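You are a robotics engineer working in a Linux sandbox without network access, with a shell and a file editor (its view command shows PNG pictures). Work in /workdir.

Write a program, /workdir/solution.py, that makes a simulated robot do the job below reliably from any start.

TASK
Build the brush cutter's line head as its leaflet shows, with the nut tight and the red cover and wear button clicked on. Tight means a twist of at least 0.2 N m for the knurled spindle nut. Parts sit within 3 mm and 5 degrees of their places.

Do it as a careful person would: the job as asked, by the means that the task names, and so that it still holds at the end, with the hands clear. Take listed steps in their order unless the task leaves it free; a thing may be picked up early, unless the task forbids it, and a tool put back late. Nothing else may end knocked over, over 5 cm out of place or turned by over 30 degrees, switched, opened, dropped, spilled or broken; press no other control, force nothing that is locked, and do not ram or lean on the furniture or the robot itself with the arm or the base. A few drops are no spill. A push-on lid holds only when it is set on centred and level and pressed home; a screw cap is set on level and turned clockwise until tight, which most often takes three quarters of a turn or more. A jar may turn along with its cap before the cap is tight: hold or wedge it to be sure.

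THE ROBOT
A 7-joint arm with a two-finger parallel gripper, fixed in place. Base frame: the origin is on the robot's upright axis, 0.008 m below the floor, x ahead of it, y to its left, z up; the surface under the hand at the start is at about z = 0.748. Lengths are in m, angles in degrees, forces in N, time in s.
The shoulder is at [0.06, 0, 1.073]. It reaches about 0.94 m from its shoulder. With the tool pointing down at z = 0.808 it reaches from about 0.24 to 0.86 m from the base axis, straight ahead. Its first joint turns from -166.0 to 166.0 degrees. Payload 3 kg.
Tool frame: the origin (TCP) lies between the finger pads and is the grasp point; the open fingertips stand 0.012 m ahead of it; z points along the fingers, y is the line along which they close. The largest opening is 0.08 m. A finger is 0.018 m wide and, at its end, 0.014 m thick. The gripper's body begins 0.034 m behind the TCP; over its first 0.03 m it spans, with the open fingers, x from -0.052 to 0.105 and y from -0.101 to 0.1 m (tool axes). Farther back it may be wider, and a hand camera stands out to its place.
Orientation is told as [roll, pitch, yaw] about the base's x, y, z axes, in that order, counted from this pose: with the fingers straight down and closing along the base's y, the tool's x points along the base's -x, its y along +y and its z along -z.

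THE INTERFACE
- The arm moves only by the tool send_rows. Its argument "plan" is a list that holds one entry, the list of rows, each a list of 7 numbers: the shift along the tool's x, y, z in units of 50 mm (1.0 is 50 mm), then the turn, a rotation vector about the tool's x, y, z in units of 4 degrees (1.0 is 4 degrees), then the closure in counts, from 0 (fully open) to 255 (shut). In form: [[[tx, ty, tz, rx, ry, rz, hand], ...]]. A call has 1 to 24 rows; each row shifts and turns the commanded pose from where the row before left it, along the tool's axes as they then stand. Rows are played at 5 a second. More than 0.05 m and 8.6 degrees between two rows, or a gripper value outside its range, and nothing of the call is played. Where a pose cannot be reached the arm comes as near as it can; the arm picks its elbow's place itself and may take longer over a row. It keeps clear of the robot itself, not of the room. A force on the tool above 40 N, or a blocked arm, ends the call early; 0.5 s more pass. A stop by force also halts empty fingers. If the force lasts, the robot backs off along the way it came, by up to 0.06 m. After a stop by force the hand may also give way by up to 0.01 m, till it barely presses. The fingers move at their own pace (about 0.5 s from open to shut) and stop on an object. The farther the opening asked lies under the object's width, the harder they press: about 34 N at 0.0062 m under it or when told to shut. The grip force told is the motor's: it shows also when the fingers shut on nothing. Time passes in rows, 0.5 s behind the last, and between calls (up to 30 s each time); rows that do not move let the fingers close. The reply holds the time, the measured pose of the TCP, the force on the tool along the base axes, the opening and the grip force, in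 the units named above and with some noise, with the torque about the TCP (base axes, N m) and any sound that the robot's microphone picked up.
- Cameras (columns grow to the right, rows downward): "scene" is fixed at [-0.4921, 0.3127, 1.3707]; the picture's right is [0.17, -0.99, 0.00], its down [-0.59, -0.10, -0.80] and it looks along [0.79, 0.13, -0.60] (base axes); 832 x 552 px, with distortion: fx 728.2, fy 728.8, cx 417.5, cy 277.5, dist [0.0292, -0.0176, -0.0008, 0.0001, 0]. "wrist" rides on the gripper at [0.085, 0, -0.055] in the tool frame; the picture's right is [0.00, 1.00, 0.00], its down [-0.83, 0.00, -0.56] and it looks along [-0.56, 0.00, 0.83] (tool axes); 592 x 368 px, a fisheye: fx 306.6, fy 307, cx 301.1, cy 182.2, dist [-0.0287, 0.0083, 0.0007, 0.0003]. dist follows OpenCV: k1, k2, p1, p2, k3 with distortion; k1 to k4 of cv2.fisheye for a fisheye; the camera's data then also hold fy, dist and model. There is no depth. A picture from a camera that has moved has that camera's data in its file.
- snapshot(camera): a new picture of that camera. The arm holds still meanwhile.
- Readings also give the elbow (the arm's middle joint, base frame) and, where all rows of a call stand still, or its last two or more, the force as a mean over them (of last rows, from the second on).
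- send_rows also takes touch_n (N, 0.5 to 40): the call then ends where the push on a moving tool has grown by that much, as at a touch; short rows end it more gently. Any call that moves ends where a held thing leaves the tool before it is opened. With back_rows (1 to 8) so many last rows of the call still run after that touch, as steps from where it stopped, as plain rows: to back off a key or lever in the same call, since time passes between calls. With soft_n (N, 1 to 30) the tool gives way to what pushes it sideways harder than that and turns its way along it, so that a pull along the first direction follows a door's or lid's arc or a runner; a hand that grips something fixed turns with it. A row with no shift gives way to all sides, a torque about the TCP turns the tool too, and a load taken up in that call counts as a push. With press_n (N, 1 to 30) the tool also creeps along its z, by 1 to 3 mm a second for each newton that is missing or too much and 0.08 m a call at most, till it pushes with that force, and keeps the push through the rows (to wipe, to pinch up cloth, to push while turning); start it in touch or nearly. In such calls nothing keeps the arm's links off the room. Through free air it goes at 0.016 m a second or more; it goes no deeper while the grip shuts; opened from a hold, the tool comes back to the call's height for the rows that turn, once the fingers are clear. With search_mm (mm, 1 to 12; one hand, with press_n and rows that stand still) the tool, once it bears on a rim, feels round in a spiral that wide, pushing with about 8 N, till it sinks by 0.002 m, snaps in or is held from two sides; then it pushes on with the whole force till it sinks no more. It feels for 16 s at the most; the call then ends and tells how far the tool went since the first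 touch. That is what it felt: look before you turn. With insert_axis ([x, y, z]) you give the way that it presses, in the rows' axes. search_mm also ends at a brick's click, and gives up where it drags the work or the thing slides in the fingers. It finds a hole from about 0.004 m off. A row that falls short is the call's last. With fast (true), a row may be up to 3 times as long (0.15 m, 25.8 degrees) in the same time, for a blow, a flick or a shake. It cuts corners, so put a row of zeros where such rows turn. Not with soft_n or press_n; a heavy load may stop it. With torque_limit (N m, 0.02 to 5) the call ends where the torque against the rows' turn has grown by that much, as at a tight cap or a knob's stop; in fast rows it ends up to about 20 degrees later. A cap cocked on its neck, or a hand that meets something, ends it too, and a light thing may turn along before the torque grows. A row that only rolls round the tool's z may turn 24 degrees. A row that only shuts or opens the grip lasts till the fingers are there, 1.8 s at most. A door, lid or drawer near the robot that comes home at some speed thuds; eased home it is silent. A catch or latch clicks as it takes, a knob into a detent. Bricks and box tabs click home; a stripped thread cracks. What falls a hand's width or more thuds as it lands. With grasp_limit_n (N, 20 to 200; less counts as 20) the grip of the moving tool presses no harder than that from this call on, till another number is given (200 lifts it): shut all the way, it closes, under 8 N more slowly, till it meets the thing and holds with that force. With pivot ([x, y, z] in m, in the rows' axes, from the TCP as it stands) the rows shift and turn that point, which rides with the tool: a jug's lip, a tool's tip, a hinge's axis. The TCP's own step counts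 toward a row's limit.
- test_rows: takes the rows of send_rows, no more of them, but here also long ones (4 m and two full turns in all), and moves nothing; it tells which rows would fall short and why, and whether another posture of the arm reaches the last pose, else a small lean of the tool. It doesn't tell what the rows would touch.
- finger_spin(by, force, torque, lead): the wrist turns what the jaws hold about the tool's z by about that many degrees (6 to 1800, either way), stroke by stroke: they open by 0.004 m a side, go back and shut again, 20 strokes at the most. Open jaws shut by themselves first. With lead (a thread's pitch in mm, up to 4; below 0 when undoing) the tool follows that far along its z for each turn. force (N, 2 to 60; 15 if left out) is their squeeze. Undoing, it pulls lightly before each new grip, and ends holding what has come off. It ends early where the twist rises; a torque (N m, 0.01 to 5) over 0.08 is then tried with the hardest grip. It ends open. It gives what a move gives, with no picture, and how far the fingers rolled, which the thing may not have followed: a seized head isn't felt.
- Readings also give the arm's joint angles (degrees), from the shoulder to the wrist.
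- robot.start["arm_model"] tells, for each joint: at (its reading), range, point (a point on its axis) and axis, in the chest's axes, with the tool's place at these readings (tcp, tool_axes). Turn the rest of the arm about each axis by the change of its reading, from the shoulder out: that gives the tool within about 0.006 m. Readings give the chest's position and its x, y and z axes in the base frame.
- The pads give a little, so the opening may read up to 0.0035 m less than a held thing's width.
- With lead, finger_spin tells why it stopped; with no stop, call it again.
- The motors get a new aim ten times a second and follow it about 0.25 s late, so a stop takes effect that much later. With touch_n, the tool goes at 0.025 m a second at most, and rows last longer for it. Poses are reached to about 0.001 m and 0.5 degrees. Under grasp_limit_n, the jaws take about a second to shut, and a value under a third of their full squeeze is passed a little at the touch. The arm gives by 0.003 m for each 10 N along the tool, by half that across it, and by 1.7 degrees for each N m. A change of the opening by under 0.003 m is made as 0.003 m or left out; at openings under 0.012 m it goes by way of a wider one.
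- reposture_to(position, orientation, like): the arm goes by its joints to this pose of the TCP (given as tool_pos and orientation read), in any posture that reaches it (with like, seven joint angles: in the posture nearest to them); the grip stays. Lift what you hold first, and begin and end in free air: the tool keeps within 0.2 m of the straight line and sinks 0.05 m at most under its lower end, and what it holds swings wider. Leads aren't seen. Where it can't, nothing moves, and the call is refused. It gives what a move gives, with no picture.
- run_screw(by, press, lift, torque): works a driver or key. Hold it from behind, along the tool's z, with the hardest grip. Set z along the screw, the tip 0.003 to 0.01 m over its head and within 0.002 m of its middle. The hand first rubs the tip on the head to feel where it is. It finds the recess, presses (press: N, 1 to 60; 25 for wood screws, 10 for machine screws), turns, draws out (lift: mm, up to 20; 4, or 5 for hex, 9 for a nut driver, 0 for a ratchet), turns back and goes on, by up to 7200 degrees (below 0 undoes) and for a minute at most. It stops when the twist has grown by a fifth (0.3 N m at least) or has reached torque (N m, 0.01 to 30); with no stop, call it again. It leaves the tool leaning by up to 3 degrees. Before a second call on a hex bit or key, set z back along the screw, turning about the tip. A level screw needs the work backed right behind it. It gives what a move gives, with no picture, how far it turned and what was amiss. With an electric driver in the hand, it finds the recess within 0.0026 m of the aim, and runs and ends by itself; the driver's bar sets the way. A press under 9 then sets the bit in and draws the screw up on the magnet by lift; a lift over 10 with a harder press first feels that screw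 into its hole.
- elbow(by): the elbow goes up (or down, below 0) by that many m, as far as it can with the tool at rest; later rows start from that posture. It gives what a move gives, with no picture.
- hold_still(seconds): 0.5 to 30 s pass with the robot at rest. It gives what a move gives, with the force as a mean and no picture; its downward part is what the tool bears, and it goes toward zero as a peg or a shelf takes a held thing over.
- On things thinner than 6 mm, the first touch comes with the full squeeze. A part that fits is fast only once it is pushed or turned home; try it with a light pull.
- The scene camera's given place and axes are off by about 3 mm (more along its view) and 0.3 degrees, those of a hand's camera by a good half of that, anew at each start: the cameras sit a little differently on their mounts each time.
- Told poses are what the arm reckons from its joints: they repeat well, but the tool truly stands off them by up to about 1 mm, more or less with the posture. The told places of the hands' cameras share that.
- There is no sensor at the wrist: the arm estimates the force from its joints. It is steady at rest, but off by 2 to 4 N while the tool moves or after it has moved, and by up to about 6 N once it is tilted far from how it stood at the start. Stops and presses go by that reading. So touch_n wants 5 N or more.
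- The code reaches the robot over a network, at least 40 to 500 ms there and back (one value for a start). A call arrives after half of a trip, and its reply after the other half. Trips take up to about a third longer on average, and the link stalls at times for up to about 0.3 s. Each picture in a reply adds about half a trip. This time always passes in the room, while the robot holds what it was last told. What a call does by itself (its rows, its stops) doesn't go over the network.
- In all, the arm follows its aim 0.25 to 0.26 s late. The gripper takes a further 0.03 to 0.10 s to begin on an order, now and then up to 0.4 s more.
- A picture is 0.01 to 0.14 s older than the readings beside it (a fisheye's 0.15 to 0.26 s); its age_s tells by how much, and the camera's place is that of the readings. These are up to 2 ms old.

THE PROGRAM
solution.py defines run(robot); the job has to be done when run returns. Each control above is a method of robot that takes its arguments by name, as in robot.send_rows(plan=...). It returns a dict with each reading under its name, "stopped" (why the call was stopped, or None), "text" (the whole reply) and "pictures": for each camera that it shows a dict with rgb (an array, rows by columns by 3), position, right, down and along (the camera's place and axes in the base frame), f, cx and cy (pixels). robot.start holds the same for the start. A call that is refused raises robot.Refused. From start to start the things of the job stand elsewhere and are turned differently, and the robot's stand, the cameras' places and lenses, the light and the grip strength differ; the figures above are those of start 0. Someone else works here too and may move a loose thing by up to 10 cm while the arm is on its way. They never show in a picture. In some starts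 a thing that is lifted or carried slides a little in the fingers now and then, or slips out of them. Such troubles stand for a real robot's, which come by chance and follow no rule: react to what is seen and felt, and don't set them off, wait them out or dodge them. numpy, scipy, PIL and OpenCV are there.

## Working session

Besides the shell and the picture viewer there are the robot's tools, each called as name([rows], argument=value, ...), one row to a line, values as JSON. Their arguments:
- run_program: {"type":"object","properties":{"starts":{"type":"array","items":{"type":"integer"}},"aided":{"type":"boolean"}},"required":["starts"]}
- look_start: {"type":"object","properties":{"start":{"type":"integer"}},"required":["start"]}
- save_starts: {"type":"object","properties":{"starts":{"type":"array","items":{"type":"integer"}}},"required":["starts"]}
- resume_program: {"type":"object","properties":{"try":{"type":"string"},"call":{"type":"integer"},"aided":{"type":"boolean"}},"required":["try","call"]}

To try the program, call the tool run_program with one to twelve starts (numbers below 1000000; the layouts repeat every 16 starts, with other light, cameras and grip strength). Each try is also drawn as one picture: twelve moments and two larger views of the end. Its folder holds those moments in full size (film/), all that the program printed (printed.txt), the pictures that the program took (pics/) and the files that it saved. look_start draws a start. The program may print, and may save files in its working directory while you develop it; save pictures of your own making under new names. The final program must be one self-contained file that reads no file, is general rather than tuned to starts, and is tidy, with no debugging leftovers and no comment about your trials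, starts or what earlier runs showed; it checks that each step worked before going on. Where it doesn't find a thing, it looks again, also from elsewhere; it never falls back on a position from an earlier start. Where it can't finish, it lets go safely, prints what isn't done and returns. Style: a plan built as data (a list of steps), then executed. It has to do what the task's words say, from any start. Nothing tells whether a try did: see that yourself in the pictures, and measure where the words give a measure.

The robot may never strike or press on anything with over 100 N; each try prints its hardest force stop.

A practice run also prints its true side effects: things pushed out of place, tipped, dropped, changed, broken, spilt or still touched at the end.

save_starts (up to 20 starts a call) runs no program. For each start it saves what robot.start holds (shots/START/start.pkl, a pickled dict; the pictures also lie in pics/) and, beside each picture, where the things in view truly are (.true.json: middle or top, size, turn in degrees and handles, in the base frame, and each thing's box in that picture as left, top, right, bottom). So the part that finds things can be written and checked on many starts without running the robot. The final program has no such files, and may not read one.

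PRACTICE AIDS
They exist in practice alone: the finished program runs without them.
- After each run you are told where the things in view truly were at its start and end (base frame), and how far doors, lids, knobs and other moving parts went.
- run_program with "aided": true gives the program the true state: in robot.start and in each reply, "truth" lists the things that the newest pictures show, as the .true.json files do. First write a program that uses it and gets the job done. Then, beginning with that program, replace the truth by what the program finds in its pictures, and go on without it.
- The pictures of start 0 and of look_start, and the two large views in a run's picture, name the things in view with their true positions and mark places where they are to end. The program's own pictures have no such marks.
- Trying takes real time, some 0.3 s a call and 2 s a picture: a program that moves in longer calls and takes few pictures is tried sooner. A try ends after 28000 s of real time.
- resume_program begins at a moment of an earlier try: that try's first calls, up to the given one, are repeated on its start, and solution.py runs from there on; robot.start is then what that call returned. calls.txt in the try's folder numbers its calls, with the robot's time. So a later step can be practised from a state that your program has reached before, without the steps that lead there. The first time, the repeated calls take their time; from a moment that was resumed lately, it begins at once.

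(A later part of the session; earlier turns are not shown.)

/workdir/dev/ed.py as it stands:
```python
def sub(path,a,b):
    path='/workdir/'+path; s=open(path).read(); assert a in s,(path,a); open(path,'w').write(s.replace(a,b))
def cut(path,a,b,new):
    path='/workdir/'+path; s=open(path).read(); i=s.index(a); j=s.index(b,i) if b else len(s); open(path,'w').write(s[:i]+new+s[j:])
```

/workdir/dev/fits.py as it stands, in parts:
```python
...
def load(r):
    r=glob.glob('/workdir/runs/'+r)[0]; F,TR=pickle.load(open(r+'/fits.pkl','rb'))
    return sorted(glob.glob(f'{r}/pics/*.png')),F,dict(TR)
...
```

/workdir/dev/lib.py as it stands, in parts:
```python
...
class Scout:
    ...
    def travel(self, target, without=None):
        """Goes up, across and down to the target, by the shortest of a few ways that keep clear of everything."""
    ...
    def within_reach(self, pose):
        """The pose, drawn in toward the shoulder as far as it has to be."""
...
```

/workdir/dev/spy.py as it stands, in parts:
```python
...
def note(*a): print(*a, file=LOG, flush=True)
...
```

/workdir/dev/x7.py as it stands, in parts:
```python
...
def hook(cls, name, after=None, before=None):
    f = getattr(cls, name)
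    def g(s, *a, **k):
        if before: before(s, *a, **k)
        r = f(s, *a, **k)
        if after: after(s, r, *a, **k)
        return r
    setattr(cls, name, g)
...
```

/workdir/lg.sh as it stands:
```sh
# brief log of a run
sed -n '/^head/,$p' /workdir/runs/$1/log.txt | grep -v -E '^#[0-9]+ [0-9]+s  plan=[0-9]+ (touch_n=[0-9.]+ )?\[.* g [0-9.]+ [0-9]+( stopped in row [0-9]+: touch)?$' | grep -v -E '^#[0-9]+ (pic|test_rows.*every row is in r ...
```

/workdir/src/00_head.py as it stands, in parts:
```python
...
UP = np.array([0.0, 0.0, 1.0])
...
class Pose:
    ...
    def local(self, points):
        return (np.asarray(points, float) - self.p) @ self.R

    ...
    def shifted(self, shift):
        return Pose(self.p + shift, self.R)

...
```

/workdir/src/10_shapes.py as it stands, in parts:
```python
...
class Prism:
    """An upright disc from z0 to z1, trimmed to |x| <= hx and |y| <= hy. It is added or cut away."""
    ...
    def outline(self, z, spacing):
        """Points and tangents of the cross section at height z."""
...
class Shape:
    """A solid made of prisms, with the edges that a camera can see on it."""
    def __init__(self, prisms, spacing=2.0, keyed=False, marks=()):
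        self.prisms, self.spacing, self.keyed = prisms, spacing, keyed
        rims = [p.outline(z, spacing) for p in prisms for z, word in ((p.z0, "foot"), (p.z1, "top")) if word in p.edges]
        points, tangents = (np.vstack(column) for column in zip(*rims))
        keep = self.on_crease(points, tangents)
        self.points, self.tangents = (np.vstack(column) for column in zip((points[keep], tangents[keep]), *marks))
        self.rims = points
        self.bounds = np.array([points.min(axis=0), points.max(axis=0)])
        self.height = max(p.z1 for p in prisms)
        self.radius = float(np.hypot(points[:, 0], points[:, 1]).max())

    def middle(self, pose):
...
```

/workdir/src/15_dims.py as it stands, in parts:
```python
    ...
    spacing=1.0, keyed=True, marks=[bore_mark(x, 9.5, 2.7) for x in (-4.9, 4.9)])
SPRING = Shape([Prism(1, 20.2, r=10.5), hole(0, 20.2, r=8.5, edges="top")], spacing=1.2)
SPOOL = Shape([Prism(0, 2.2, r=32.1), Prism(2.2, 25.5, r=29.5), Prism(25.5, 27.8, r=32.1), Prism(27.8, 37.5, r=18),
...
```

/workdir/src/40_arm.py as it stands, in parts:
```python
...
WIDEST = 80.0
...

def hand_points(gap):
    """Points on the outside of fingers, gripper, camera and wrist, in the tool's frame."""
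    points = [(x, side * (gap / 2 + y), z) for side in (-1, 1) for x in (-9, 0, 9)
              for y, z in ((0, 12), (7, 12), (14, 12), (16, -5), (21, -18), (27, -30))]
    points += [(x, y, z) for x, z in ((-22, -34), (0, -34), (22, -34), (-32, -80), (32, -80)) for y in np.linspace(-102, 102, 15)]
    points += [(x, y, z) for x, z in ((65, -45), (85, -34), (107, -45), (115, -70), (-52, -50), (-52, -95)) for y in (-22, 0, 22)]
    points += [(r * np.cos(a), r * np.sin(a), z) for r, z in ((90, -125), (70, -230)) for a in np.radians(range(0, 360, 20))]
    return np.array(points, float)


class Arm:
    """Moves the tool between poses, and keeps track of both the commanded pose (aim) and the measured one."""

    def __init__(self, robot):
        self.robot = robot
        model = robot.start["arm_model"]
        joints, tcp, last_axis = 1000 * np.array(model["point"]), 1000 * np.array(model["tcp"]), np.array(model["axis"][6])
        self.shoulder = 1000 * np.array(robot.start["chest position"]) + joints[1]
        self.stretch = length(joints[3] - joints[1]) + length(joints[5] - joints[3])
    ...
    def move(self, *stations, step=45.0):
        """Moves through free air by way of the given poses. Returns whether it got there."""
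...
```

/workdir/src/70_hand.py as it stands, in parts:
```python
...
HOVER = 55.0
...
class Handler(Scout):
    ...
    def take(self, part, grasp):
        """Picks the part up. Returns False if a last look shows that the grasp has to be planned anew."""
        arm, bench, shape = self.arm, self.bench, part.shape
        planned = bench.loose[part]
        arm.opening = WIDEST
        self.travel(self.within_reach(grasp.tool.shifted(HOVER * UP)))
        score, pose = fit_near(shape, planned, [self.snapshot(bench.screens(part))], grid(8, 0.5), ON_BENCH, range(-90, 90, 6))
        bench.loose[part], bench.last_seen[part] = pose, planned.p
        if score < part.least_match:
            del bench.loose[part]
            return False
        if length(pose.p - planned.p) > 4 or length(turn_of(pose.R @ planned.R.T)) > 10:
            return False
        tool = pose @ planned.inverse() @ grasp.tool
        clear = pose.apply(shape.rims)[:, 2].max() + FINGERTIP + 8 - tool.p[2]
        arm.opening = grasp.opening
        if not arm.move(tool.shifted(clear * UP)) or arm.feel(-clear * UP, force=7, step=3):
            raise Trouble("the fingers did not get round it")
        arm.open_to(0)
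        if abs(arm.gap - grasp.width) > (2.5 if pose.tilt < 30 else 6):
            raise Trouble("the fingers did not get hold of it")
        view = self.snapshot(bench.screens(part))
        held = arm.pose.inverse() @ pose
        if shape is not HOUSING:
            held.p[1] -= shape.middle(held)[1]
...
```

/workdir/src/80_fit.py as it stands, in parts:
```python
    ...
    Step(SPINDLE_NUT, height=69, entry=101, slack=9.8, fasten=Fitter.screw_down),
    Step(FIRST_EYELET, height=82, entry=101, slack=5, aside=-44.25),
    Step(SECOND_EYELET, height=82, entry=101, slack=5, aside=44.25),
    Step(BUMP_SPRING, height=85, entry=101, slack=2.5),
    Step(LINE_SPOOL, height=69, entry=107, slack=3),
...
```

```bash
cd /workdir && cat dev/spy.py dev/x7.py dev/ed.py dev/show.py dev/fits.py dev/util.py; ls runs
```

```text
import pickle, time, traceback
np.set_printoptions(precision=2, suppress=True, linewidth=170)
LOG = open('log.txt', 'w'); FITS = []; TRUTH = []
def note(*a): print(*a, file=LOG, flush=True)
class Spy:
    def __init__(s, r): s.r = r; s.start = r.start; s.Refused = r.Refused; s.n = 0; s.k = 0
    def __getattr__(s, name):
        def call(**kw):
            l = getattr(s.r, name)(**kw); s.n += 1
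            o = {k: (len(v[0]) if k == 'plan' else v) for k, v in kw.items()}
            if 'tool_pos' in l:
                extra = [x for x in l['text'].split('\n') if x.split(':')[0] not in ('clock','tool_pos','orientation','force','mean force','ft_torque','finger_gap','gripper_force','joint angles','elbow','chest position','chest axes',"joints allow a turn about the tool's z of")]
                extra = [x.replace("the force on the tool changed by as much as was asked; the commanded pose now lies on the row's line, as far along as the tool got", 'touch') for x in extra]
                note('#%d %.0fs' % (s.n, l['clock']), name if name != 'send_rows' else '', ' '.join('%s=%s' % x for x in o.items()), (np.array(l['tool_pos']) * 1000).round(1).tolist(), l['orientation'], 'F', l['force'], 'Tz', l['ft_torque'][2], 'g %.1f %.0f' % (l['finger_gap'] * 1000, l['gripper_force']), *extra)
            elif name == 'snapshot':
                s.k += 1
                for p in l['pictures'].values(): p['k'] = s.k
                note('#%d pic %d' % (s.n, s.k)); s.truth = l.get('truth'); TRUTH.append((s.k, s.truth))
            else: note('#%d' % s.n, name, l['text'])
            return l
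        return call
def shape_name(shape): return next((k for k, v in globals().items() if v is shape), None)
_match = match
def match(shape, pose, views, blur=0.6):
    m = _match(shape, pose, views, blur)
    import sys
    who = sys._getframe(1).f_code.co_name
    FITS.append(dict(shape=shape_name(shape), p=pose.p, R=pose.R, score=m, who=who, views=[(v.picture.get('k', 0), v.pose.p, v.pose.R) for v in views]))
    return m
def dump():
    pickle.dump((FITS, TRUTH), open('fits.pkl', 'wb'))
TN = dict(CUP='grass cup', PLATE='drive plate', HOUSING='spool housing', EYELET='line eyelet', SPRING='bump spring', SPOOL='wound line spool', KNOB='bump knob', NUT='knurled spindle nut', COVER='spool cover', BUTTON='wear button')
def true_of(w, part, near):
    T = [t for t in (getattr(w.robot, 'truth', None) or []) if t['name'] == TN[shape_name(part.shape)]]
    return min(T, key=lambda t: length(np.array(t['centre']) * 1000 - near), default=None)
def hook(cls, name, after=None, before=None):
    f = getattr(cls, name)
    def g(s, *a, **k):
        if before: before(s, *a, **k)
        r = f(s, *a, **k)
        if after: after(s, r, *a, **k)
        return r
    setattr(cls, name, g)
def _slip(s, r, view):
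    h = s.hold; m = h.part.shape.middle(s.arm.pose @ h.pose); t = true_of(s, h.part, m)
    note('  slip' if h.bias.any() else '  bias', view.picture['k'], '%.2f' % FITS[-1]['score'], r, 'true', t and ((np.array(t['centre']) * 1000 - m) @ s.arm.pose.R).round(1), t and t['tilt'])
hook(Handler, 'slip_in', _slip)
hook(Handler, 'take', before=lambda s, p, g: note('TAKE', p.name, s.bench.head.local(s.bench.loose[p].p).round(), 'tilt %.0f lean %.0f twist %.0f w %.0f cost %.0f' % (s.bench.loose[p].tilt, g.lean, s.arm.twist(g.tool), g.width, g.cost)))
hook(Scout, 'examine', lambda s, r, p, pt, l: note('EXAMINE', p.name, s.robot.k, s.bench.head.local(pt).round(), '%.2f tilt %.0f' % (r[0], r[1].tilt)))
hook(Scout, 'search_for', before=lambda s, p: note('SEARCH', p.name))
hook(Scout, 'measure_gear_head', lambda s, r: note('head', s.bench.head.p, round(s.bench.head.yaw, 1), s.mount))
hook(Fitter, 'height_over', lambda s, r, seat: note('  over %.1f' % r, seat.local((s.arm.pose @ s.hold.pose).p)[:2]))
hook(Fitter, 'greatest_twist', lambda s, r: note('  twist %.2f' % r))
hook(Fitter, 'free_hand', before=lambda s: note('FREE', traceback.format_exc().strip().split('\n')[-1]))
_run = run
def run(robot):
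    try: _run(Spy(robot))
    except Exception: note(traceback.format_exc()); print('CRASH')
    dump()
def sub(path,a,b):
    path='/workdir/'+path; s=open(path).read(); assert a in s,(path,a); open(path,'w').write(s.replace(a,b))
def cut(path,a,b,new):
    path='/workdir/'+path; s=open(path).read(); i=s.index(a); j=s.index(b,i) if b else len(s); open(path,'w').write(s[:i]+new+s[j:])
# usage: show.py RUN pic numbers...   (whole wrist pictures, upright)
from util import *
r=glob.glob('/workdir/runs/'+sys.argv[1])[0]; T=[]
for k in sys.argv[2:]:
    f=sorted(glob.glob(f'{r}/pics/*.png'))[int(k)+1]; im=cv2.imread(f)
    if 'wrist' in f: im=im[::-1,::-1].copy()
    im=cv2.resize((255*(im/255)**.75).astype('uint8'),(592,368)); cv2.putText(im,k,(3,20),0,.7,(0,0,255),2); T.append(im)
montage(T,min(len(T),3 if len(T)>4 else 2))
# usage: fits.py RUN SHAPE[,SHAPE] [who] : overlays of logged fits
from util import *
import lib
def load(r):
    r=glob.glob('/workdir/runs/'+r)[0]; F,TR=pickle.load(open(r+'/fits.pkl','rb'))
    return sorted(glob.glob(f'{r}/pics/*.png')),F,dict(TR)
def getview(files,k,p=None,R=None):
    j=json.load(open(files[k+1][:-3]+'json')); j['rgb']=cv2.imread(files[k+1])[...,::-1]; j.setdefault('f',j.get('fx')); j['k']=k
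    v=View(j)
    if p is not None: v.pose=Pose(p,R)
    return v
if __name__=='__main__':
    files,F,TR=load(sys.argv[1]); T=[]; seen={}
    for f in F:
        if f['shape'] in sys.argv[2].split(',') and (f['who'] in sys.argv[3].split(',') if len(sys.argv)>3 else f['who']!='find_standing'):
            seen[f['views'][-1][0],f['shape']]=f
    for (k,s),f in list(seen.items())[:24]:
        T.append(overlay(getview(files,*f['views'][-1]),getattr(lib,s),Pose(f['p'],f['R']),size=300,pad=1.5,text='%d %s %.2f'%(k,f['who'],f['score'])))
    montage(T,6)
import sys,pickle,json,glob,time; sys.path.insert(0,'/workdir/dev')
from lib import *
np.set_printoptions(precision=2,suppress=True,linewidth=170)
SH={'grass cup':CUP,'drive plate':PLATE,'spool housing':HOUSING,'line eyelet':EYELET,'bump spring':SPRING,'wound line spool':SPOOL,'bump knob':KNOB,'knurled spindle nut':NUT,'spool cover':COVER,'wear button':BUTTON,'head':GEAR_HEAD}
def overlay(view,shape,pose,size=360,pad=1.25,text='',dots=True):
    pts,uv,n=view.edges(shape,pose)
    al=view.project(pose.apply(shape.points))
    c=(al.max(0)+al.min(0))/2; h=(al.max(0)-al.min(0)).max()/2*pad; s=size/2/h
    M=np.array([[-s,0,size/2+s*c[0]],[0,-s,size/2+s*c[1]]])
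    if view.picture['model']!='fisheye': M=np.array([[s,0,size/2-s*c[0]],[0,s,size/2-s*c[1]]])
    im=cv2.warpAffine(view.rgb[...,::-1].copy(),M,(size,size),flags=cv2.INTER_CUBIC)
    im=(255*(im/255)**.7).astype('uint8')
    if dots:
      for q in uv@M[:,:2].T+M[:,2]: cv2.circle(im,(int(q[0]*16),int(q[1]*16)),12,(255,255,0),-1,cv2.LINE_AA,4)
    cv2.putText(im,text,(3,14),0,.45,(0,0,255),1,cv2.LINE_AA)
    return im
def montage(T,n,path='/workdir/pics/a.png'):
    T=list(T)+[np.zeros_like(T[0])]*(-len(T)%n)
    cv2.imwrite(path,np.vstack([np.hstack(T[i:i+n]) for i in range(0,len(T),n)]))
def joint(items,mount,reaches=(8,6,4,3,2,2,2),ms=(2,2,2,.2,.2,.2)):
    # items: [shape,pose,views]
    for reach in reaches:
        A=[];b=[];w=[];n=len(items)
        for i,(s,p,V) in enumerate(items):
            for v in V:
                v.remount(mount); r,o,ww=edge_equations(s,p,v,reach)
                a=np.zeros((len(o),6*n+6)); a[:,6*i:6*i+6]=r[:,:6]; a[:,-6:]=r[:,6:]; A.append(a);b.append(o);w.append(ww)
        x=robust_solve(np.vstack(A),np.concatenate(b),np.concatenate(w),reach,[10,10,10,1e-3,1e-3,5]*n+list(ms),np.r_[np.zeros(6*n),mount])
        mount=mount+x[-6:]
        for i,it in enumerate(items): it[1]=it[1].nudged(x[6*i:6*i+6])
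    for s,p,V in items:
        for v in V: v.remount(mount)
    return mount
def dims(s,obs,reach=2.5):
    # obs: list of (pose, view); per-edge outward and height offsets
    for pi,pr in enumerate(s.prisms):
        for z,word in ((pr.z0,'foot'),(pr.z1,'top'),(None,'side')):
            if word not in pr.edges: continue
            A=[];b=[];w=[]
            for p,v in obs:
                pts,uv,n=v.edges(s,p)
                if not len(pts): continue
                q=pts-[pr.x,pr.y,0]; r=np.hypot(q[:,0],q[:,1])
                zz=(abs(q[:,2]-z)<1e-6) if z is not None else (q[:,2]>pr.z0+.1)&(q[:,2]<pr.z1-.1)
                ins=(abs(q[:,0])<pr.hx+1e-6)&(abs(q[:,1])<pr.hy+1e-6)&(r<pr.r+1e-6)
                onr=abs(r-pr.radius(q[:,2]))<1e-6; onx=abs(abs(q[:,0])-pr.hx)<1e-6; ony=abs(abs(q[:,1])-pr.hy)<1e-6
                k=zz&ins&(onr|onx|ony)
                if not k.any(): continue
                D=[q*[1,1,0]/(r[:,None]+1e-9)*onr[:,None],np.sign(q)*[1,0,0]*onx[:,None],np.sign(q)*[0,1,0]*ony[:,None],np.tile(UP,(len(q),1))]
                a=np.array([((v.project(p.apply(pts+.01*d))-uv)*n).sum(1)/.01 for d in D]).T
                o,ww=v.nearest_edges(uv,n,reach); A.append(a[k]);b.append(o[k]);w.append(ww[k])
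            if not A: continue
            A,b,w=np.vstack(A),np.concatenate(b),np.concatenate(w)
            x=robust_solve(A,b,w,reach,[2]*4,np.zeros(4)); e=b-A@x
            print('   prism %d %-4s z=%s r=%.1f hx=%.1f hy=%.1f: dr,dx,dy,dz'%(pi,word,z,pr.radius(z or pr.z0),pr.hx%999,pr.hy%999),x,'n',len(b),'w %.2f mad %.2f'%(w.mean(),np.median(abs(e[w>.2])) if (w>.2).any() else -1))
def truth(s):
    return [t for t in json.load(open(f'/workdir/shots/{s}/pics/000_scene.true.json'))['things'] if t['name'] in SH]
def survey(path):
    d=pickle.load(open(path+'/survey.pkl','rb'))
    b=Bench(); b.head=Pose(*d['head']); b.leaflet=Pose(*d['leaflet'])
    return b,[View(p,d['mount'],[(fingers(80),Pose(pp,R))]) for p,pp,R in d['views']]
002_start1
003_start0
005_start0
006_start0
006_start10
006_start3
006_start30
007_start0
008_start0
009_start0
009_start1
010_start0
011_start0
012_start0
012_start1
012_start2
012_start4
012_start5
012_start6
012_start7
012_start8
013_start0
013_start1
```

View /workdir/start0/pics/000_scene.png

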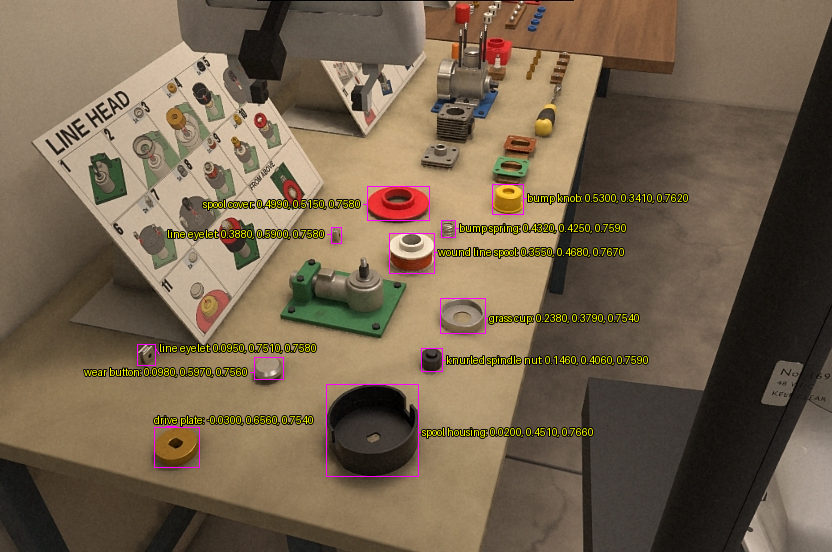

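```bash
cd /workdir && sh lg.sh 013_start1 | grep -v '  over' | sed -n '/TAKE first eyelet/,$p' | head -40; ls runs/013_start1 runs/013_start1/film
```

```text
TAKE first eyelet [ 45. -85.   0.] tilt 0 lean -44 twist -72 w 10 cost 59
#242 399s  plan=12 [474.1, 185.9, 850.3] [0.6, 44.2, -47.4] F [-0.7, -1.4, 3.0] Tz -0.08 g 79.7 0 stops so far: 1, the hardest at 40 N stopped in row 11: the force on the tool passed its limit at 40 N (the readings are from after the stop); the commanded pose is now the measured one
FREE <run_path>.Trouble: the arm was stopped in row 11: the force on the tool passed its limit at 40 N (the readings are from after the stop); the commanded pose is now the measured one
#243 399s  plan=1 [474.0, 185.8, 850.3] [0.5, 44.1, -47.4] F [-0.5, -1.6, 2.6] Tz -0.09 g 79.7 0 stops so far: 1, the hardest at 40 N
#244 401s  plan=4 [473.8, 186.5, 895.5] [0.3, 44.1, -47.5] F [0.6, -1.4, 0.7] Tz -0.23 g 79.7 0 stops so far: 1, the hardest at 40 N
TAKE first eyelet [ 45. -85.   0.] tilt 0 lean -44 twist -72 w 10 cost 59
#246 402s  plan=5 [473.2, 186.3, 851.3] [-0.5, 44.5, -47.8] F [0.6, -1.3, 1.8] Tz -0.08 g 79.7 1 stops so far: 2, the hardest at 55 N stopped in row 4: the force on the tool passed its limit at 55 N (the readings are from after the stop); the commanded pose is now the measured one
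FREE <run_path>.Trouble: the arm was stopped in row 4: the force on the tool passed its limit at 55 N (the readings are from after the stop); the commanded pose is now the measured one
#247 403s  plan=1 [473.3, 186.4, 851.5] [-0.8, 44.4, -48.0] F [-1.2, -3.0, 1.6] Tz -0.08 g 79.6 0 stops so far: 2, the hardest at 55 N
#248 405s  plan=4 [473.0, 187.3, 896.8] [-0.7, 44.5, -47.9] F [-0.6, -0.7, 0.3] Tz -0.14 g 79.7 0 stops so far: 2, the hardest at 55 N
TAKE first eyelet [ 45. -85.   0.] tilt 0 lean -44 twist -72 w 10 cost 59
#250 406s  plan=5 [473.9, 187.1, 851.4] [0.1, 44.2, -47.7] F [-1.8, -3.8, 1.8] Tz -0.31 g 79.7 0 stops so far: 3, the hardest at 55 N stopped in row 4: the force on the tool passed its limit at 51 N (the readings are from after the stop); the commanded pose is now the measured one
FREE <run_path>.Trouble: the arm was stopped in row 4: the force on the tool passed its limit at 51 N (the readings are from after the stop); the commanded pose is now the measured one
#251 407s  plan=1 [473.9, 187.1, 851.5] [0.0, 44.2, -47.8] F [-1.9, -4.2, 1.4] Tz -0.3 g 79.6 0 stops so far: 3, the hardest at 55 N
#252 408s  plan=4 [473.5, 187.6, 896.2] [-0.1, 44.2, -47.7] F [-2.3, -0.4, 1.9] Tz -0.28 g 79.7 0 stops so far: 3, the hardest at 55 N
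TAKE first eyelet [ 45. -85.   0.] tilt 0 lean -44 twist -72 w 10 cost 59
#254 410s  plan=5 [473.3, 186.3, 851.3] [0.1, 44.2, -47.6] F [-1.3, -2.4, 2.4] Tz -0.18 g 79.7 0 stops so far: 4, the hardest at 55 N stopped in row 4: the force on the tool passed its limit at 53 N (the readings are from after the stop); the commanded pose is now the measured one
FREE <run_path>.Trouble: the arm was stopped in row 4: the force on the tool passed its limit at 53 N (the readings are from after the stop); the commanded pose is now the measured one
#255 411s  plan=1 [473.3, 186.4, 851.4] [0.0, 44.2, -47.7] F [-1.6, -2.7, 1.9] Tz -0.17 g 79.7 0 stops so far: 4, the hardest at 55 N
#256 412s  plan=4 [473.3, 186.9, 896.0] [-0.1, 44.2, -47.7] F [-1.6, 0.9, 2.4] Tz -0.17 g 79.7 0 stops so far: 4, the hardest at 55 N
TAKE first eyelet [ 45. -85.   0.] tilt 0 lean -44 twist -72 w 10 cost 59
#258 414s  plan=5 [473.0, 186.6, 850.9] [0.2, 44.4, -47.3] F [-0.5, -2.5, 3.6] Tz -0.18 g 79.7 0 stops so far: 5, the hardest at 55 N stopped in row 4: the force on the tool passed its limit at 50 N (the readings are from after the stop); the commanded pose is now the measured one
FREE <run_path>.Trouble: the arm was stopped in row 4: the force on the tool passed its limit at 50 N (the readings are from after the stop); the commanded pose is now the measured one
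#259 414s  plan=1 [473.0, 186.6, 851.1] [0.1, 44.4, -47.5] F [-0.7, -3.3, 2.9] Tz -0.18 g 79.6 0 stops so far: 5, the hardest at 55 N
#260 416s  plan=4 [473.0, 186.8, 895.8] [-0.1, 44.5, -47.5] F [0.2, 1.5, 2.4] Tz -0.08 g 79.7 0 stops so far: 5, the hardest at 55 N
TAKE first eyelet [ 45. -85.   0.] tilt 0 lean -44 twist -72 w 10 cost 59
#262 418s  plan=5 [473.6, 186.0, 850.6] [-0.1, 44.2, -47.5] F [-0.6, -1.6, 3.1] Tz -0.11 g 79.6 0 stops so far: 6, the hardest at 55 N stopped in row 4: the force on the tool passed its limit at 48 N (the readings are from after the stop); the commanded pose is now the measured one
FREE <run_path>.Trouble: the arm was stopped in row 4: the force on the tool passed its limit at 48 N (the readings are from after the stop); the commanded pose is now the measured one
#263 418s  plan=1 [473.6, 186.0, 850.7] [-0.2, 44.2, -47.6] F [-1.0, -2.3, 2.7] Tz -0.08 g 79.6 0 stops so far: 6, the hardest at 55 N
#264 420s  plan=4 [473.4, 186.7, 895.8] [-0.4, 44.2, -47.7] F [-0.9, -0.7, 1.5] Tz -0.21 g 79.7 0 stops so far: 6, the hardest at 55 N
FREE NoneType: None
#265 420s  plan=1 [473.5, 186.6, 895.8] [-0.4, 44.2, -47.7] F [-0.8, -0.7, 1.3] Tz -0.2 g 79.7 0 stops so far: 6, the hardest at 55 N
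#266 422s  plan=4 [473.4, 187.0, 940.7] [-0.4, 44.3, -47.7] F [-2.5, 1.1, 2.4] Tz -0.24 g 79.7 0 stops so far: 6, the hardest at 55 N
runs/013_start1:
calls.txt
film
film.png
fits.pkl
log.txt
pics
printed.txt
solution.py

runs/013_start1/film:
00_0s.png
01_22s.png
02_39s.png
03_69s.png
04_96s.png
05_131s.png
06_155s.png
07_194s.png
08_231s.png
09_289s.png
10_342s.png
11_422s.png
```

View /workdir/runs/013_start1/film.png

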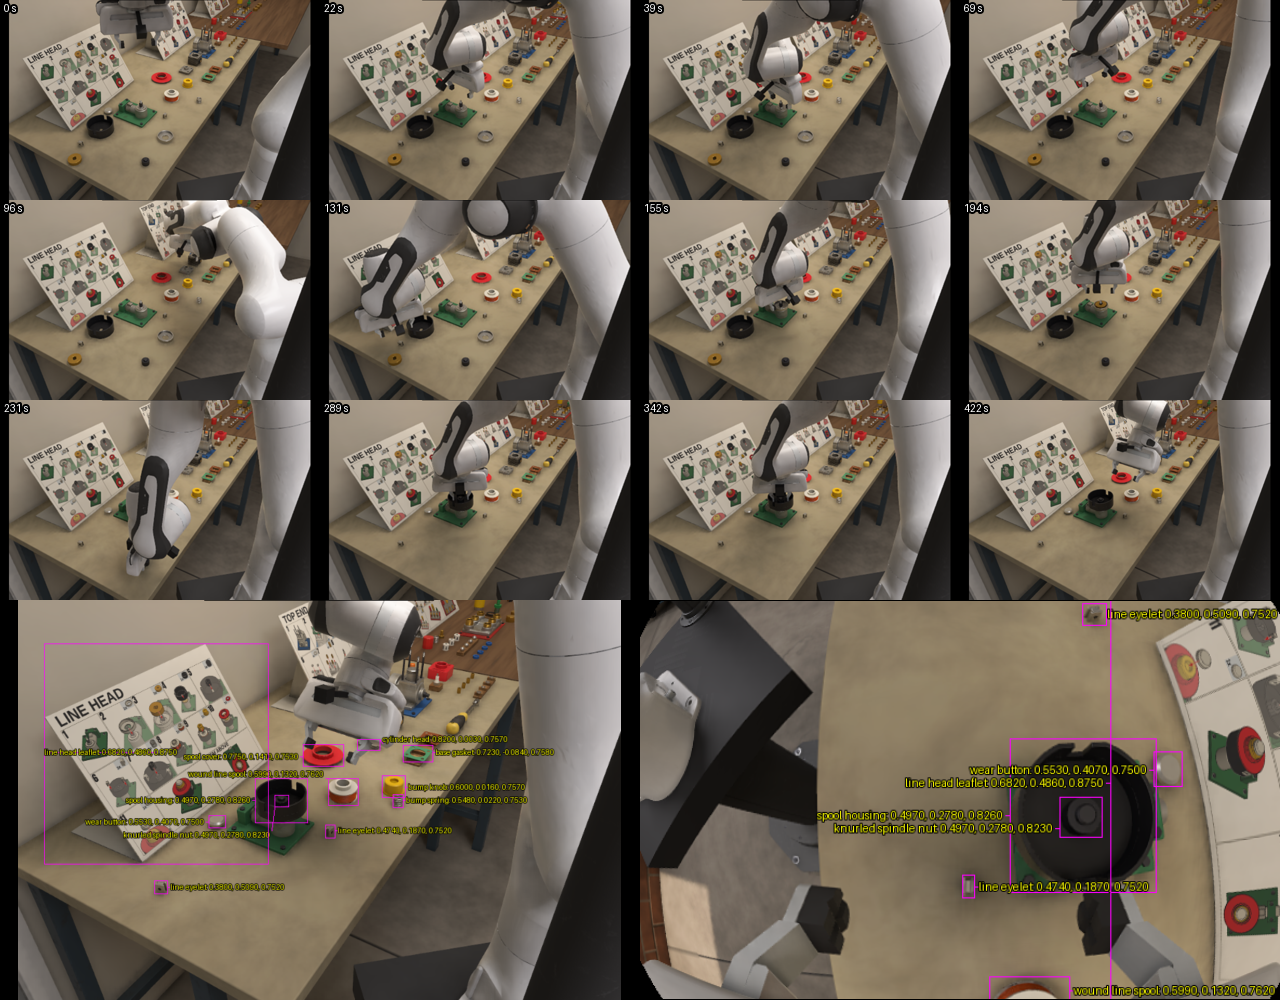

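```bash
cd /workdir/dev && cat > /tmp/e1.py <<'EOF'
import sys; sys.path.insert(0,'/workdir/dev')
from ed import *
sub('src/10_shapes.py','''        self.rims = points
        self.bounds = np.array([points.min(axis=0), points.max(axis=0)])
        self.height = max(p.z1 for p in prisms)
        self.radius = float(np.hypot(points[:, 0], points[:, 1]).max())
''','''        self.rims = np.vstack([p.outline(z, spacing)[0] for p in prisms if not p.cut for z in (p.z0, p.z1)])
        self.bounds = np.array([self.rims.min(axis=0), self.rims.max(axis=0)])
        self.height = self.bounds[1, 2]
        self.radius = float(np.linalg.norm(self.rims[:, :2], axis=1).max())
''')
sub('src/15_dims.py','SPRING = Shape([Prism(1, 20.2, r=10.5),','SPRING = Shape([Prism(0, 1, r=9.5, edges=""), Prism(1, 20.2, r=10.5),')
cut('src/40_arm.py','def hand_points','class Arm','''def lattice(xs, ys, zs):
    return np.stack(np.meshgrid(xs, ys, zs), axis=-1).reshape(-1, 3)


HAND_BODY = np.vstack(
    [lattice(xs, np.linspace(-102, 102, 30), z) for xs, z in (((-22, -11, 0, 11, 22), -34), ((-28, 28), -55), ((-32, 32), -80))]
    + [lattice(x, np.linspace(-22, 22, 6), z)
       for x, z in ((45, -55), (65, -45), (75, -39), (85, -34), (96, -39), (107, -45), (115, -70), (-40, -50), (-52, -50), (-52, -95))]
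    + [(r * np.cos(a), r * np.sin(a), z) for r, z in ((90, -125), (70, -230)) for a in np.radians(range(0, 360, 15))])


def hand_points(gap):
    """Points on the outside of fingers, gripper, camera and wrist, in the tool's frame."""
    profile = ((0, 12), (5, 12), (10, 12), (14, 12), (15, 4), (16, -5), (18, -12), (21, -18), (24, -24), (27, -30))
    return np.vstack([HAND_BODY] + [lattice((-9, -3, 3, 9), (gap / 2 + y, -gap / 2 - y), z) for y, z in profile])


''')
sub('src/70_hand.py','''        arm.opening = WIDEST
        self.travel(self.within_reach(grasp.tool.shifted(HOVER * UP)))''','''        arm.opening = grasp.opening
        self.travel(self.within_reach(grasp.tool.shifted(HOVER * UP)))''')
sub('src/70_hand.py','''        arm.opening = grasp.opening
        if not arm.move(tool''','''        if not arm.move(tool''')
sub('src/80_fit.py','height=82','height=81')
sub('src/80_fit.py','height=85','height=84')
sub('dev/x7.py',"hook(Fitter, 'height_over', lambda s, r, seat: note('  over %.1f' % r, seat.local((s.arm.pose @ s.hold.pose).p)[:2]))",
"""_last = [None]
def _over(s, r, seat):
    if _last[0] != s.robot.n: note('  over %.1f' % r, seat.local((s.arm.pose @ s.hold.pose).p)[:2])
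    _last[0] = s.robot.n
hook(Fitter, 'height_over', _over)""")
sub('dev/spy.py',"""                note('#%d %.0fs'""","""                extra = [x.split(' (the readings')[0] for x in extra if not x.startswith('stops so far')]
                note('#%d %.0fs'""")
EOF
python3 /tmp/e1.py && cd .. && sh mk.sh dev/x7.py
```

```text
(no output)
```

run_program(starts=[0,4,5], aided=true)

```text
start 0: the program ran to its end; ended at 694 s after 396 calls; force stops 0; side effects: none; picture: runs/014_start0/film.png
truly, at the start (base frame, m): grass cup middle [0.238, 0.379, 0.754], turned 17.0 degrees; drive plate middle [-0.03, 0.656, 0.754], turned 68.0 degrees; spool housing middle [0.02, 0.451, 0.766], turned 132.0 degrees; line eyelet middle [0.388, 0.59, 0.758], turned 94.0 degrees; line eyelet middle [0.095, 0.751, 0.758], turned -101.0 degrees; bump spring middle [0.432, 0.425, 0.759], turned -51.0 degrees; wound line spool middle [0.355, 0.468, 0.767], turned -177.0 degrees; bump knob middle [0.53, 0.341, 0.762], turned 105.0 degrees; knurled spindle nut middle [0.146, 0.406, 0.759], turned -153.0 degrees; spool cover middle [0.499, 0.515, 0.758], turned -31.0 degrees; wear button middle [0.098, 0.597, 0.756], turned -59.0 degrees
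truly, at the end (base frame, m): spool housing middle [0.241, 0.51, 0.831], turned 173.0 degrees; line eyelet middle [0.197, 0.516, 0.839], turned -7.0 degrees; bump knob middle [0.241, 0.511, 0.859], turned 126.0 degrees; spool cover middle [0.241, 0.51, 0.853], turned -7.0 degrees; wear button middle [0.241, 0.511, 0.875], turned -76.0 degrees; line head leaflet middle [0.344, 0.768, 0.881], turned -5.0 degrees
bump knob: it slipped out of the fingers
The line head is built.

start 4: the program ran to its end; ended at 583 s after 347 calls; force stops 0; side effects: none; picture: runs/014_start4/film.png
truly, at the start (base frame, m): grass cup middle [0.487, 0.174, 0.75], turned -179.0 degrees; drive plate middle [0.279, 0.356, 0.749], turned -85.0 degrees; spool housing middle [0.412, 0.446, 0.761], turned -104.0 degrees; line eyelet middle [0.527, 0.474, 0.753], turned -59.0 degrees; line eyelet middle [0.471, 0.551, 0.753], turned 159.0 degrees; bump spring middle [0.426, 0.293, 0.754], turned 97.0 degrees; wound line spool middle [0.613, 0.164, 0.763], turned 66.0 degrees; bump knob middle [0.737, 0.279, 0.757], turned -157.0 degrees; knurled spindle nut middle [0.437, 0.602, 0.755], turned 138.0 degrees; spool cover middle [0.83, 0.17, 0.754], turned -158.0 degrees; wear button middle [0.505, 0.273, 0.751], turned 122.0 degrees
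truly, at the end (base frame, m): spool housing middle [0.564, 0.314, 0.827], turned 140.0 degrees; line eyelet middle [0.53, 0.343, 0.834], turned -40.0 degrees; bump knob middle [0.564, 0.315, 0.854], turned -147.0 degrees; spool cover middle [0.564, 0.314, 0.849], turned -138.0 degrees; wear button middle [0.505, 0.273, 0.751], turned 122.0 degrees
wear button: the fingers cannot get at it
wear button: the fingers cannot get at it
wear button: the fingers cannot get at it
wear button: the fingers cannot get at it
wear button: the fingers cannot get at it
wear button: the fingers cannot get at it
Stopped: the fingers cannot get at it. Not fitted: wear button.

start 5: the program ran to its end; ended at 400 s after 216 calls; force stops 0; side effects: none; picture: runs/014_start5/film.png
truly, at the start (base frame, m): grass cup middle [0.341, 0.344, 0.75], turned 157.0 degrees; drive plate middle [0.5, 0.57, 0.749], turned 41.0 degrees; spool housing middle [0.432, 0.403, 0.761], turned -137.0 degrees; line eyelet middle [0.68, 0.122, 0.753], turned 82.0 degrees; line eyelet middle [0.517, 0.195, 0.753], turned 62.0 degrees; bump spring middle [0.633, -0.025, 0.754], turned 108.0 degrees; wound line spool middle [0.596, 0.148, 0.763], turned -146.0 degrees; bump knob middle [0.443, 0.152, 0.757], turned 146.0 degrees; knurled spindle nut middle [0.455, 0.291, 0.755], turned -145.0 degrees; spool cover middle [0.719, 0.021, 0.754], turned -151.0 degrees; wear button middle [0.662, 0.205, 0.751], turned 73.0 degrees; line head leaflet middle [0.751, 0.449, 0.876], turned -52.0 degrees
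truly, at the end (base frame, m): spool housing middle [0.561, 0.252, 0.827], turned 135.0 degrees; line eyelet middle [0.68, 0.122, 0.753], turned 82.0 degrees; line eyelet middle [0.517, 0.195, 0.753], turned 62.0 degrees; bump spring middle [0.633, -0.025, 0.754], turned 108.0 degrees; wound line spool middle [0.596, 0.148, 0.763], turned -146.0 degrees; bump knob middle [0.443, 0.152, 0.757], turned 146.0 degrees; knurled spindle nut middle [0.56, 0.252, 0.823], turned -102.0 degrees; spool cover middle [0.719, 0.021, 0.754], turned -151.0 degrees; wear button middle [0.662, 0.205, 0.751], turned 73.0 degrees
first eyelet: the fingers cannot get at it
first eyelet: the fingers cannot get at it
first eyelet: the fingers cannot get at it
first eyelet: the fingers cannot get at it
first eyelet: the fingers cannot get at it
first eyelet: the fingers cannot get at it
Stopped: the fingers cannot get at it. Not fitted: first eyelet, second eyelet, bump spring, line spool, bump knob, spool cover, wear button.
```

```bash
cd /workdir; sh lg.sh 014_start0 | sed -n '/TAKE bump knob/,$p' | cut -c1-330; echo; sh lg.sh 014_start4 | sed -n '/TAKE spool cover/,/FREE/p' | cut -c1-330
```

```text
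TAKE bump knob [ 306. -136.    0.] tilt 0 lean 0 twist 4 w 42 cost 0
  bias 69 0.66 [-0.54 -0.04 -0.07 -0.    0.23  0.  ] true [-1.2 -0.9  0.1] 0
#322 564s  plan=4 [529.0, 341.1, 795.7] [0.0, 0.1, 40.1] F [0.9, -0.7, 1.0] Tz -0.04 g 0.0 26 stopped in row 4: the held thing left the tool; the commanded pose is now the measured one
FREE <run_path>.Trouble: it slipped out of the fingers
SEARCH bump knob
TAKE bump knob [ 309. -134.    0.] tilt 0 lean 0 twist 4 w 42 cost 0
  bias 74 0.65 [-0.54  0.07 -0.12 -0.    0.09  0.  ] true [-0.6 -0.3  0.1] 0
  slip 75 0.61 [-0.17  0.04  0.37  0.    0.01  0.  ] true [-0.1 -0.4  0.2] 0
  over -0.2 [0.12 0.22]
INSPECT bump knob 0.72 [0.52 0.92 0.23] -0.0
TAKE spool cover [256.  34.   0.] tilt 0 lean 0 twist 1 w 53 cost 0
  bias 79 0.74 [ 0.09  0.2  -0.73 -0.   -0.05  0.  ] true [ 0.3 -0.8 -0.1] 0
  slip 80 0.69 [-0.14 -0.21  0.47  0.   -0.29 -0.  ] true [ 0.4 -0.7 -0.3] 0
  over 0.3 [0.18 0.02]
#362 639s  plan=15 press_n=30 [240.0, 510.4, 865.0] [-0.1, -0.3, 73.3] F [-3.2, -10.6, 30.3] Tz 0.21 g 53.8 34 heard: snap
INSPECT spool cover 0.89 [-0.29 -0.13 -1.32] -0.0
TAKE wear button [-152.   69.   -0.] tilt 0 lean 0 twist 4 w 33 cost 0
  bias 84 1.00 [ 0.35  0.02 -0.38 -0.    0.    0.  ] true [-0.  -1.1 -0.4] 0
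  slip 85 0.77 [-0.54  0.48  0.83  0.   -0.3  -0.  ] true [ 0.4 -0.2 -0.1] 0
  over 1.1 [-0.5   0.25]
#386 680s  plan=15 press_n=30 [240.6, 509.7, 894.3] [-0.2, -0.2, 73.6] F [-2.9, -8.1, 28.8] Tz 0.21 g 0.0 26 heard: snap
INSPECT wear button 0.76 [-0.15  0.73 -0.05] -0.1
FREE NoneType: None

TAKE spool cover [296.  59.   0.] tilt 0 lean 0 twist -2 w 53 cost 0
  bias 68 0.78 [-0.12 -0.02 -0.45 -0.    0.2   0.  ] true [ 0.4  0.6 -0.8] 0
  slip 69 0.72 [-0.37  0.03  0.41 -0.   -0.29 -0.  ] true [-0.1  0.7 -0.2] 0
  over 0.3 [ 0.38 -0.09]
#326 536s  plan=15 press_n=30 [564.3, 313.2, 860.2] [-0.1, -0.4, 29.9] F [-11.7, -8.2, 30.1] Tz 0.38 g 53.6 40 heard: snap
INSPECT spool cover 0.9 [ 0.11 -0.45 -1.37] 0.1
FREE <run_path>.Trouble: the fingers cannot get at it
```

View /workdir/runs/014_start0/film.png

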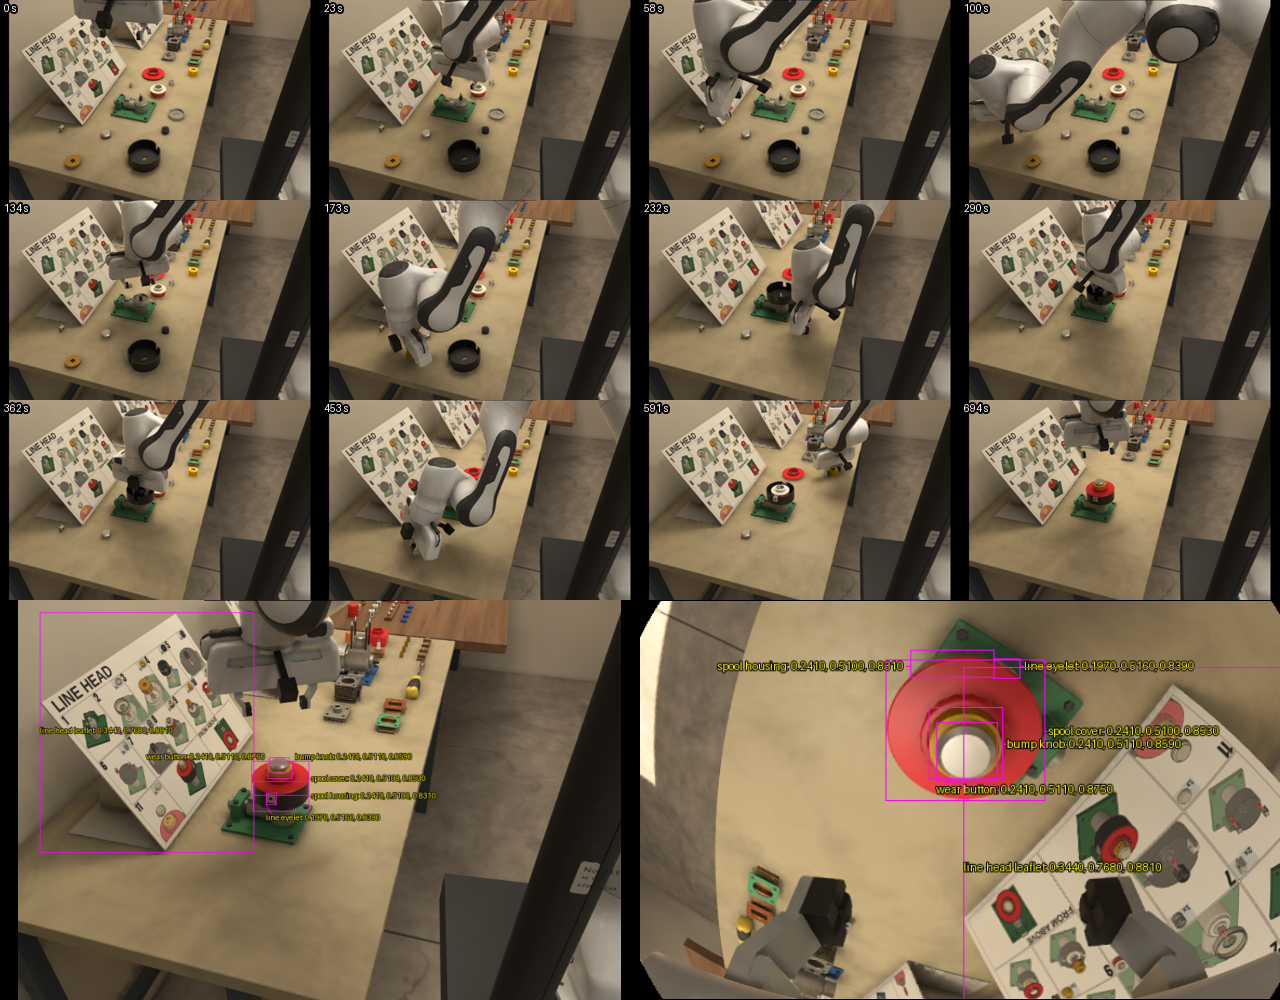

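```bash
cd /workdir && for s in 0 4 5; do sh lg.sh 014_start$s | grep -E '^head|INSPECT|twist [0-9]\.|heard|search_mm|TAKE' | cut -c1-150 | sed 's/tilt 0 //' | head -26; done; cat > /tmp/y.py <<'EOF'
import pickle,sys,glob
for r in sorted(glob.glob('/workdir/runs/01[34]*')):
    F,T=pickle.load(open(r+'/fits.pkl','rb'))
    out=[]
    for k,t in T:
        for x in t or []:
            if x['name']=='spool housing' and (not out or out[-1][1]!=x['yaw']): out.append((k,x['yaw']))
    print(r[-10:],[l.split(']')[1].split()[0] for l in open(r+'/log.txt') if l.startswith('head')],out)
EOF
python3 /tmp/y.py
```

```text
head [240.23 510.59 748.1 ] -6.6 [-1.22  1.72 -1.22 -0.12  0.09  0.12]
TAKE grass cup [  12. -131.   -0.] lean 0 twist -5 w 57 cost 0
INSPECT grass cup 0.75 [-0.21 -0.06 -0.72] -0.1
TAKE drive plate [-286.  112.   -0.] lean 0 twist 42 w 44 cost 6
TAKE drive plate [-258.   58.   -0.] lean 0 twist 42 w 44 cost 6
#86 188s  plan=2 press_n=9 search_mm=4 [239.9, 509.2, 822.7] [0.0, -0.9, 62.6] F [0.6, -1.6, 1.5] Tz 0.01 g 43.7 34 the tool went since the first touc
INSPECT drive plate 0.86 [-0.06 -1.01  0.06] -0.3
TAKE spool housing [-213.  -86.    0.] lean 0 twist -2 w 4 cost 12
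INSPECT spool housing 0.84 [-0.42 -0.31 -0.68] -0.4
TAKE spindle nut [ -82. -115.   -0.] lean 0 twist 2 w 25 cost 0
#124 252s  plan=2 press_n=9 search_mm=4 [240.2, 509.9, 842.8] [-0.1, -0.6, 72.7] F [0.1, -1.0, 1.6] Tz 0.26 g 24.6 34 the tool went since the first to
  twist 0.41
INSPECT spindle nut 0.73 [-0.1  -0.55 -0.22] 0.0
TAKE first eyelet [137.  95.  -0.] lean 0 twist 32 w 17 cost 20
TAKE first eyelet [140.  60.  -0.] lean 0 twist 90 w 10 cost 16
#239 426s  plan=2 press_n=9 search_mm=4 [195.7, 515.0, 844.2] [-0.5, -0.3, 83.1] F [0.4, -0.6, 1.5] Tz 0.12 g 9.5 34 the tool went since the first tou
INSPECT first eyelet 0.74 [ 0.23  0.36 -0.94] 0.1
TAKE second eyelet [-173.  222.   -0.] lean 24 twist -100 w 10 cost 59
TAKE second eyelet [-240.   60.    0.] lean 0 twist 35 w 10 cost 7
#271 481s  plan=2 press_n=9 search_mm=4 [284.4, 505.8, 847.0] [0.0, -0.3, 82.9] F [1.8, -1.2, 0.5] Tz 0.21 g 9.5 34 the tool went since the first touc
INSPECT second eyelet 0.68 [ 0.69  0.25 -0.81] -1.1
TAKE bump spring [200. -63.   0.] lean 0 twist 1 w 22 cost 4
INSPECT bump spring 0.79 [0.04 0.24 0.16] -0.0
TAKE line spool [118. -29.  -0.] lean 0 twist 62 w 36 cost 6
INSPECT line spool 0.76 [-0.    0.28 -0.15] -0.1
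TAKE bump knob [ 306. -136.    0.] lean 0 twist 4 w 42 cost 0
head [564.32 313.87 743.4 ] -40.2 [ 0.08  1.95  0.97  0.03 -0.1   0.08]
TAKE grass cup [  31. -158.    0.] lean 0 twist -2 w 57 cost 0
INSPECT grass cup 0.76 [-0.32  0.49 -0.46] -0.0
TAKE drive plate [-244. -153.   -0.] lean 0 twist -75 w 44 cost 8
INSPECT drive plate 0.91 [ 0.56 -0.48  0.66] -1.6
TAKE spool housing [-201.    2.    0.] lean 0 twist 71 w 4 cost 12
INSPECT spool housing 0.87 [ 0.31 -0.48 -0.65] 0.5
TAKE spindle nut [-281.  138.    0.] lean 0 twist 2 w 25 cost 0
  twist 0.45
INSPECT spindle nut 0.74 [-0.02 -0.16  0.35] 0.0
TAKE first eyelet [-131.   98.   -0.] lean 12 twist -15 w 10 cost 33
TAKE first eyelet [-140.   60.   -0.] lean 0 twist -56 w 10 cost 11
INSPECT first eyelet 0.74 [ 0.06  0.68 -0.4 ] -0.5
TAKE second eyelet [-224.  121.   -0.] lean 0 twist 16 w 10 cost 6
#251 414s  plan=2 press_n=9 search_mm=4 [597.8, 284.0, 842.3] [0.6, -0.3, 49.8] F [-0.8, 1.0, 0.7] Tz 0.29 g 9.3 40 the tool went since the first touc
INSPECT second eyelet 0.69 [ 0.09 -0.63 -0.48] -1.0
TAKE bump spring [ -92. -106.    0.] lean 0 twist 1 w 22 cost 0
INSPECT bump spring 0.76 [0.42 0.17 0.98] -0.0
TAKE line spool [134. -84.  -0.] lean 0 twist 34 w 36 cost 3
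INSPECT line spool 0.79 [0.31 0.34 0.4 ] -0.1
TAKE bump knob [155.  83.  -0.] lean 0 twist -2 w 42 cost 0
INSPECT bump knob 0.72 [0.27 0.81 0.66] 0.0
TAKE spool cover [296.  59.   0.] lean 0 twist -2 w 53 cost 0
#326 536s  plan=15 press_n=30 [564.3, 313.2, 860.2] [-0.1, -0.4, 29.9] F [-11.7, -8.2, 30.1] Tz 0.38 g 53.6 40 heard: snap
INSPECT spool cover 0.9 [ 0.11 -0.45 -1.37] 0.1
head [560.74 251.91 743.7 ] -46.1 [-1.72  1.6   3.28 -0.04 -0.01  0.05]
TAKE grass cup [-218.  -96.   -0.] lean 0 twist -1 w 57 cost 0
INSPECT grass cup 0.75 [ 0.11 -0.04 -0.21] -0.1
TAKE drive plate [-270.  176.    0.] lean 0 twist -83 w 44 cost 16
INSPECT drive plate 0.95 [-0.54 -0.38  0.37] -0.4
TAKE spool housing [-198.   11.    0.] lean 0 twist 44 w 4 cost 9
INSPECT spool housing 0.83 [ 0.22 -0.42 -0.4 ] 1.3
TAKE spindle nut [-101.  -50.   -0.] lean 0 twist -56 w 25 cost 12
  twist 0.44
INSPECT spindle nut 0.72 [-0.12 -0.41 -0.09] 0.0
013_start0 ['-6.6'] [(1, 132.0), (32, 173.0)]
013_start1 ['-42.4'] [(1, -27.0), (42, -41.0), (43, -42.0), (53, -43.0)]
014_start0 ['-6.6'] [(1, 132.0), (36, 173.0)]
014_start4 ['-40.2'] [(1, -104.0), (32, 141.0), (38, 140.0)]
014_start5 ['-46.1'] [(1, -137.0), (31, -136.0), (32, 136.0), (33, 135.0)]
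```

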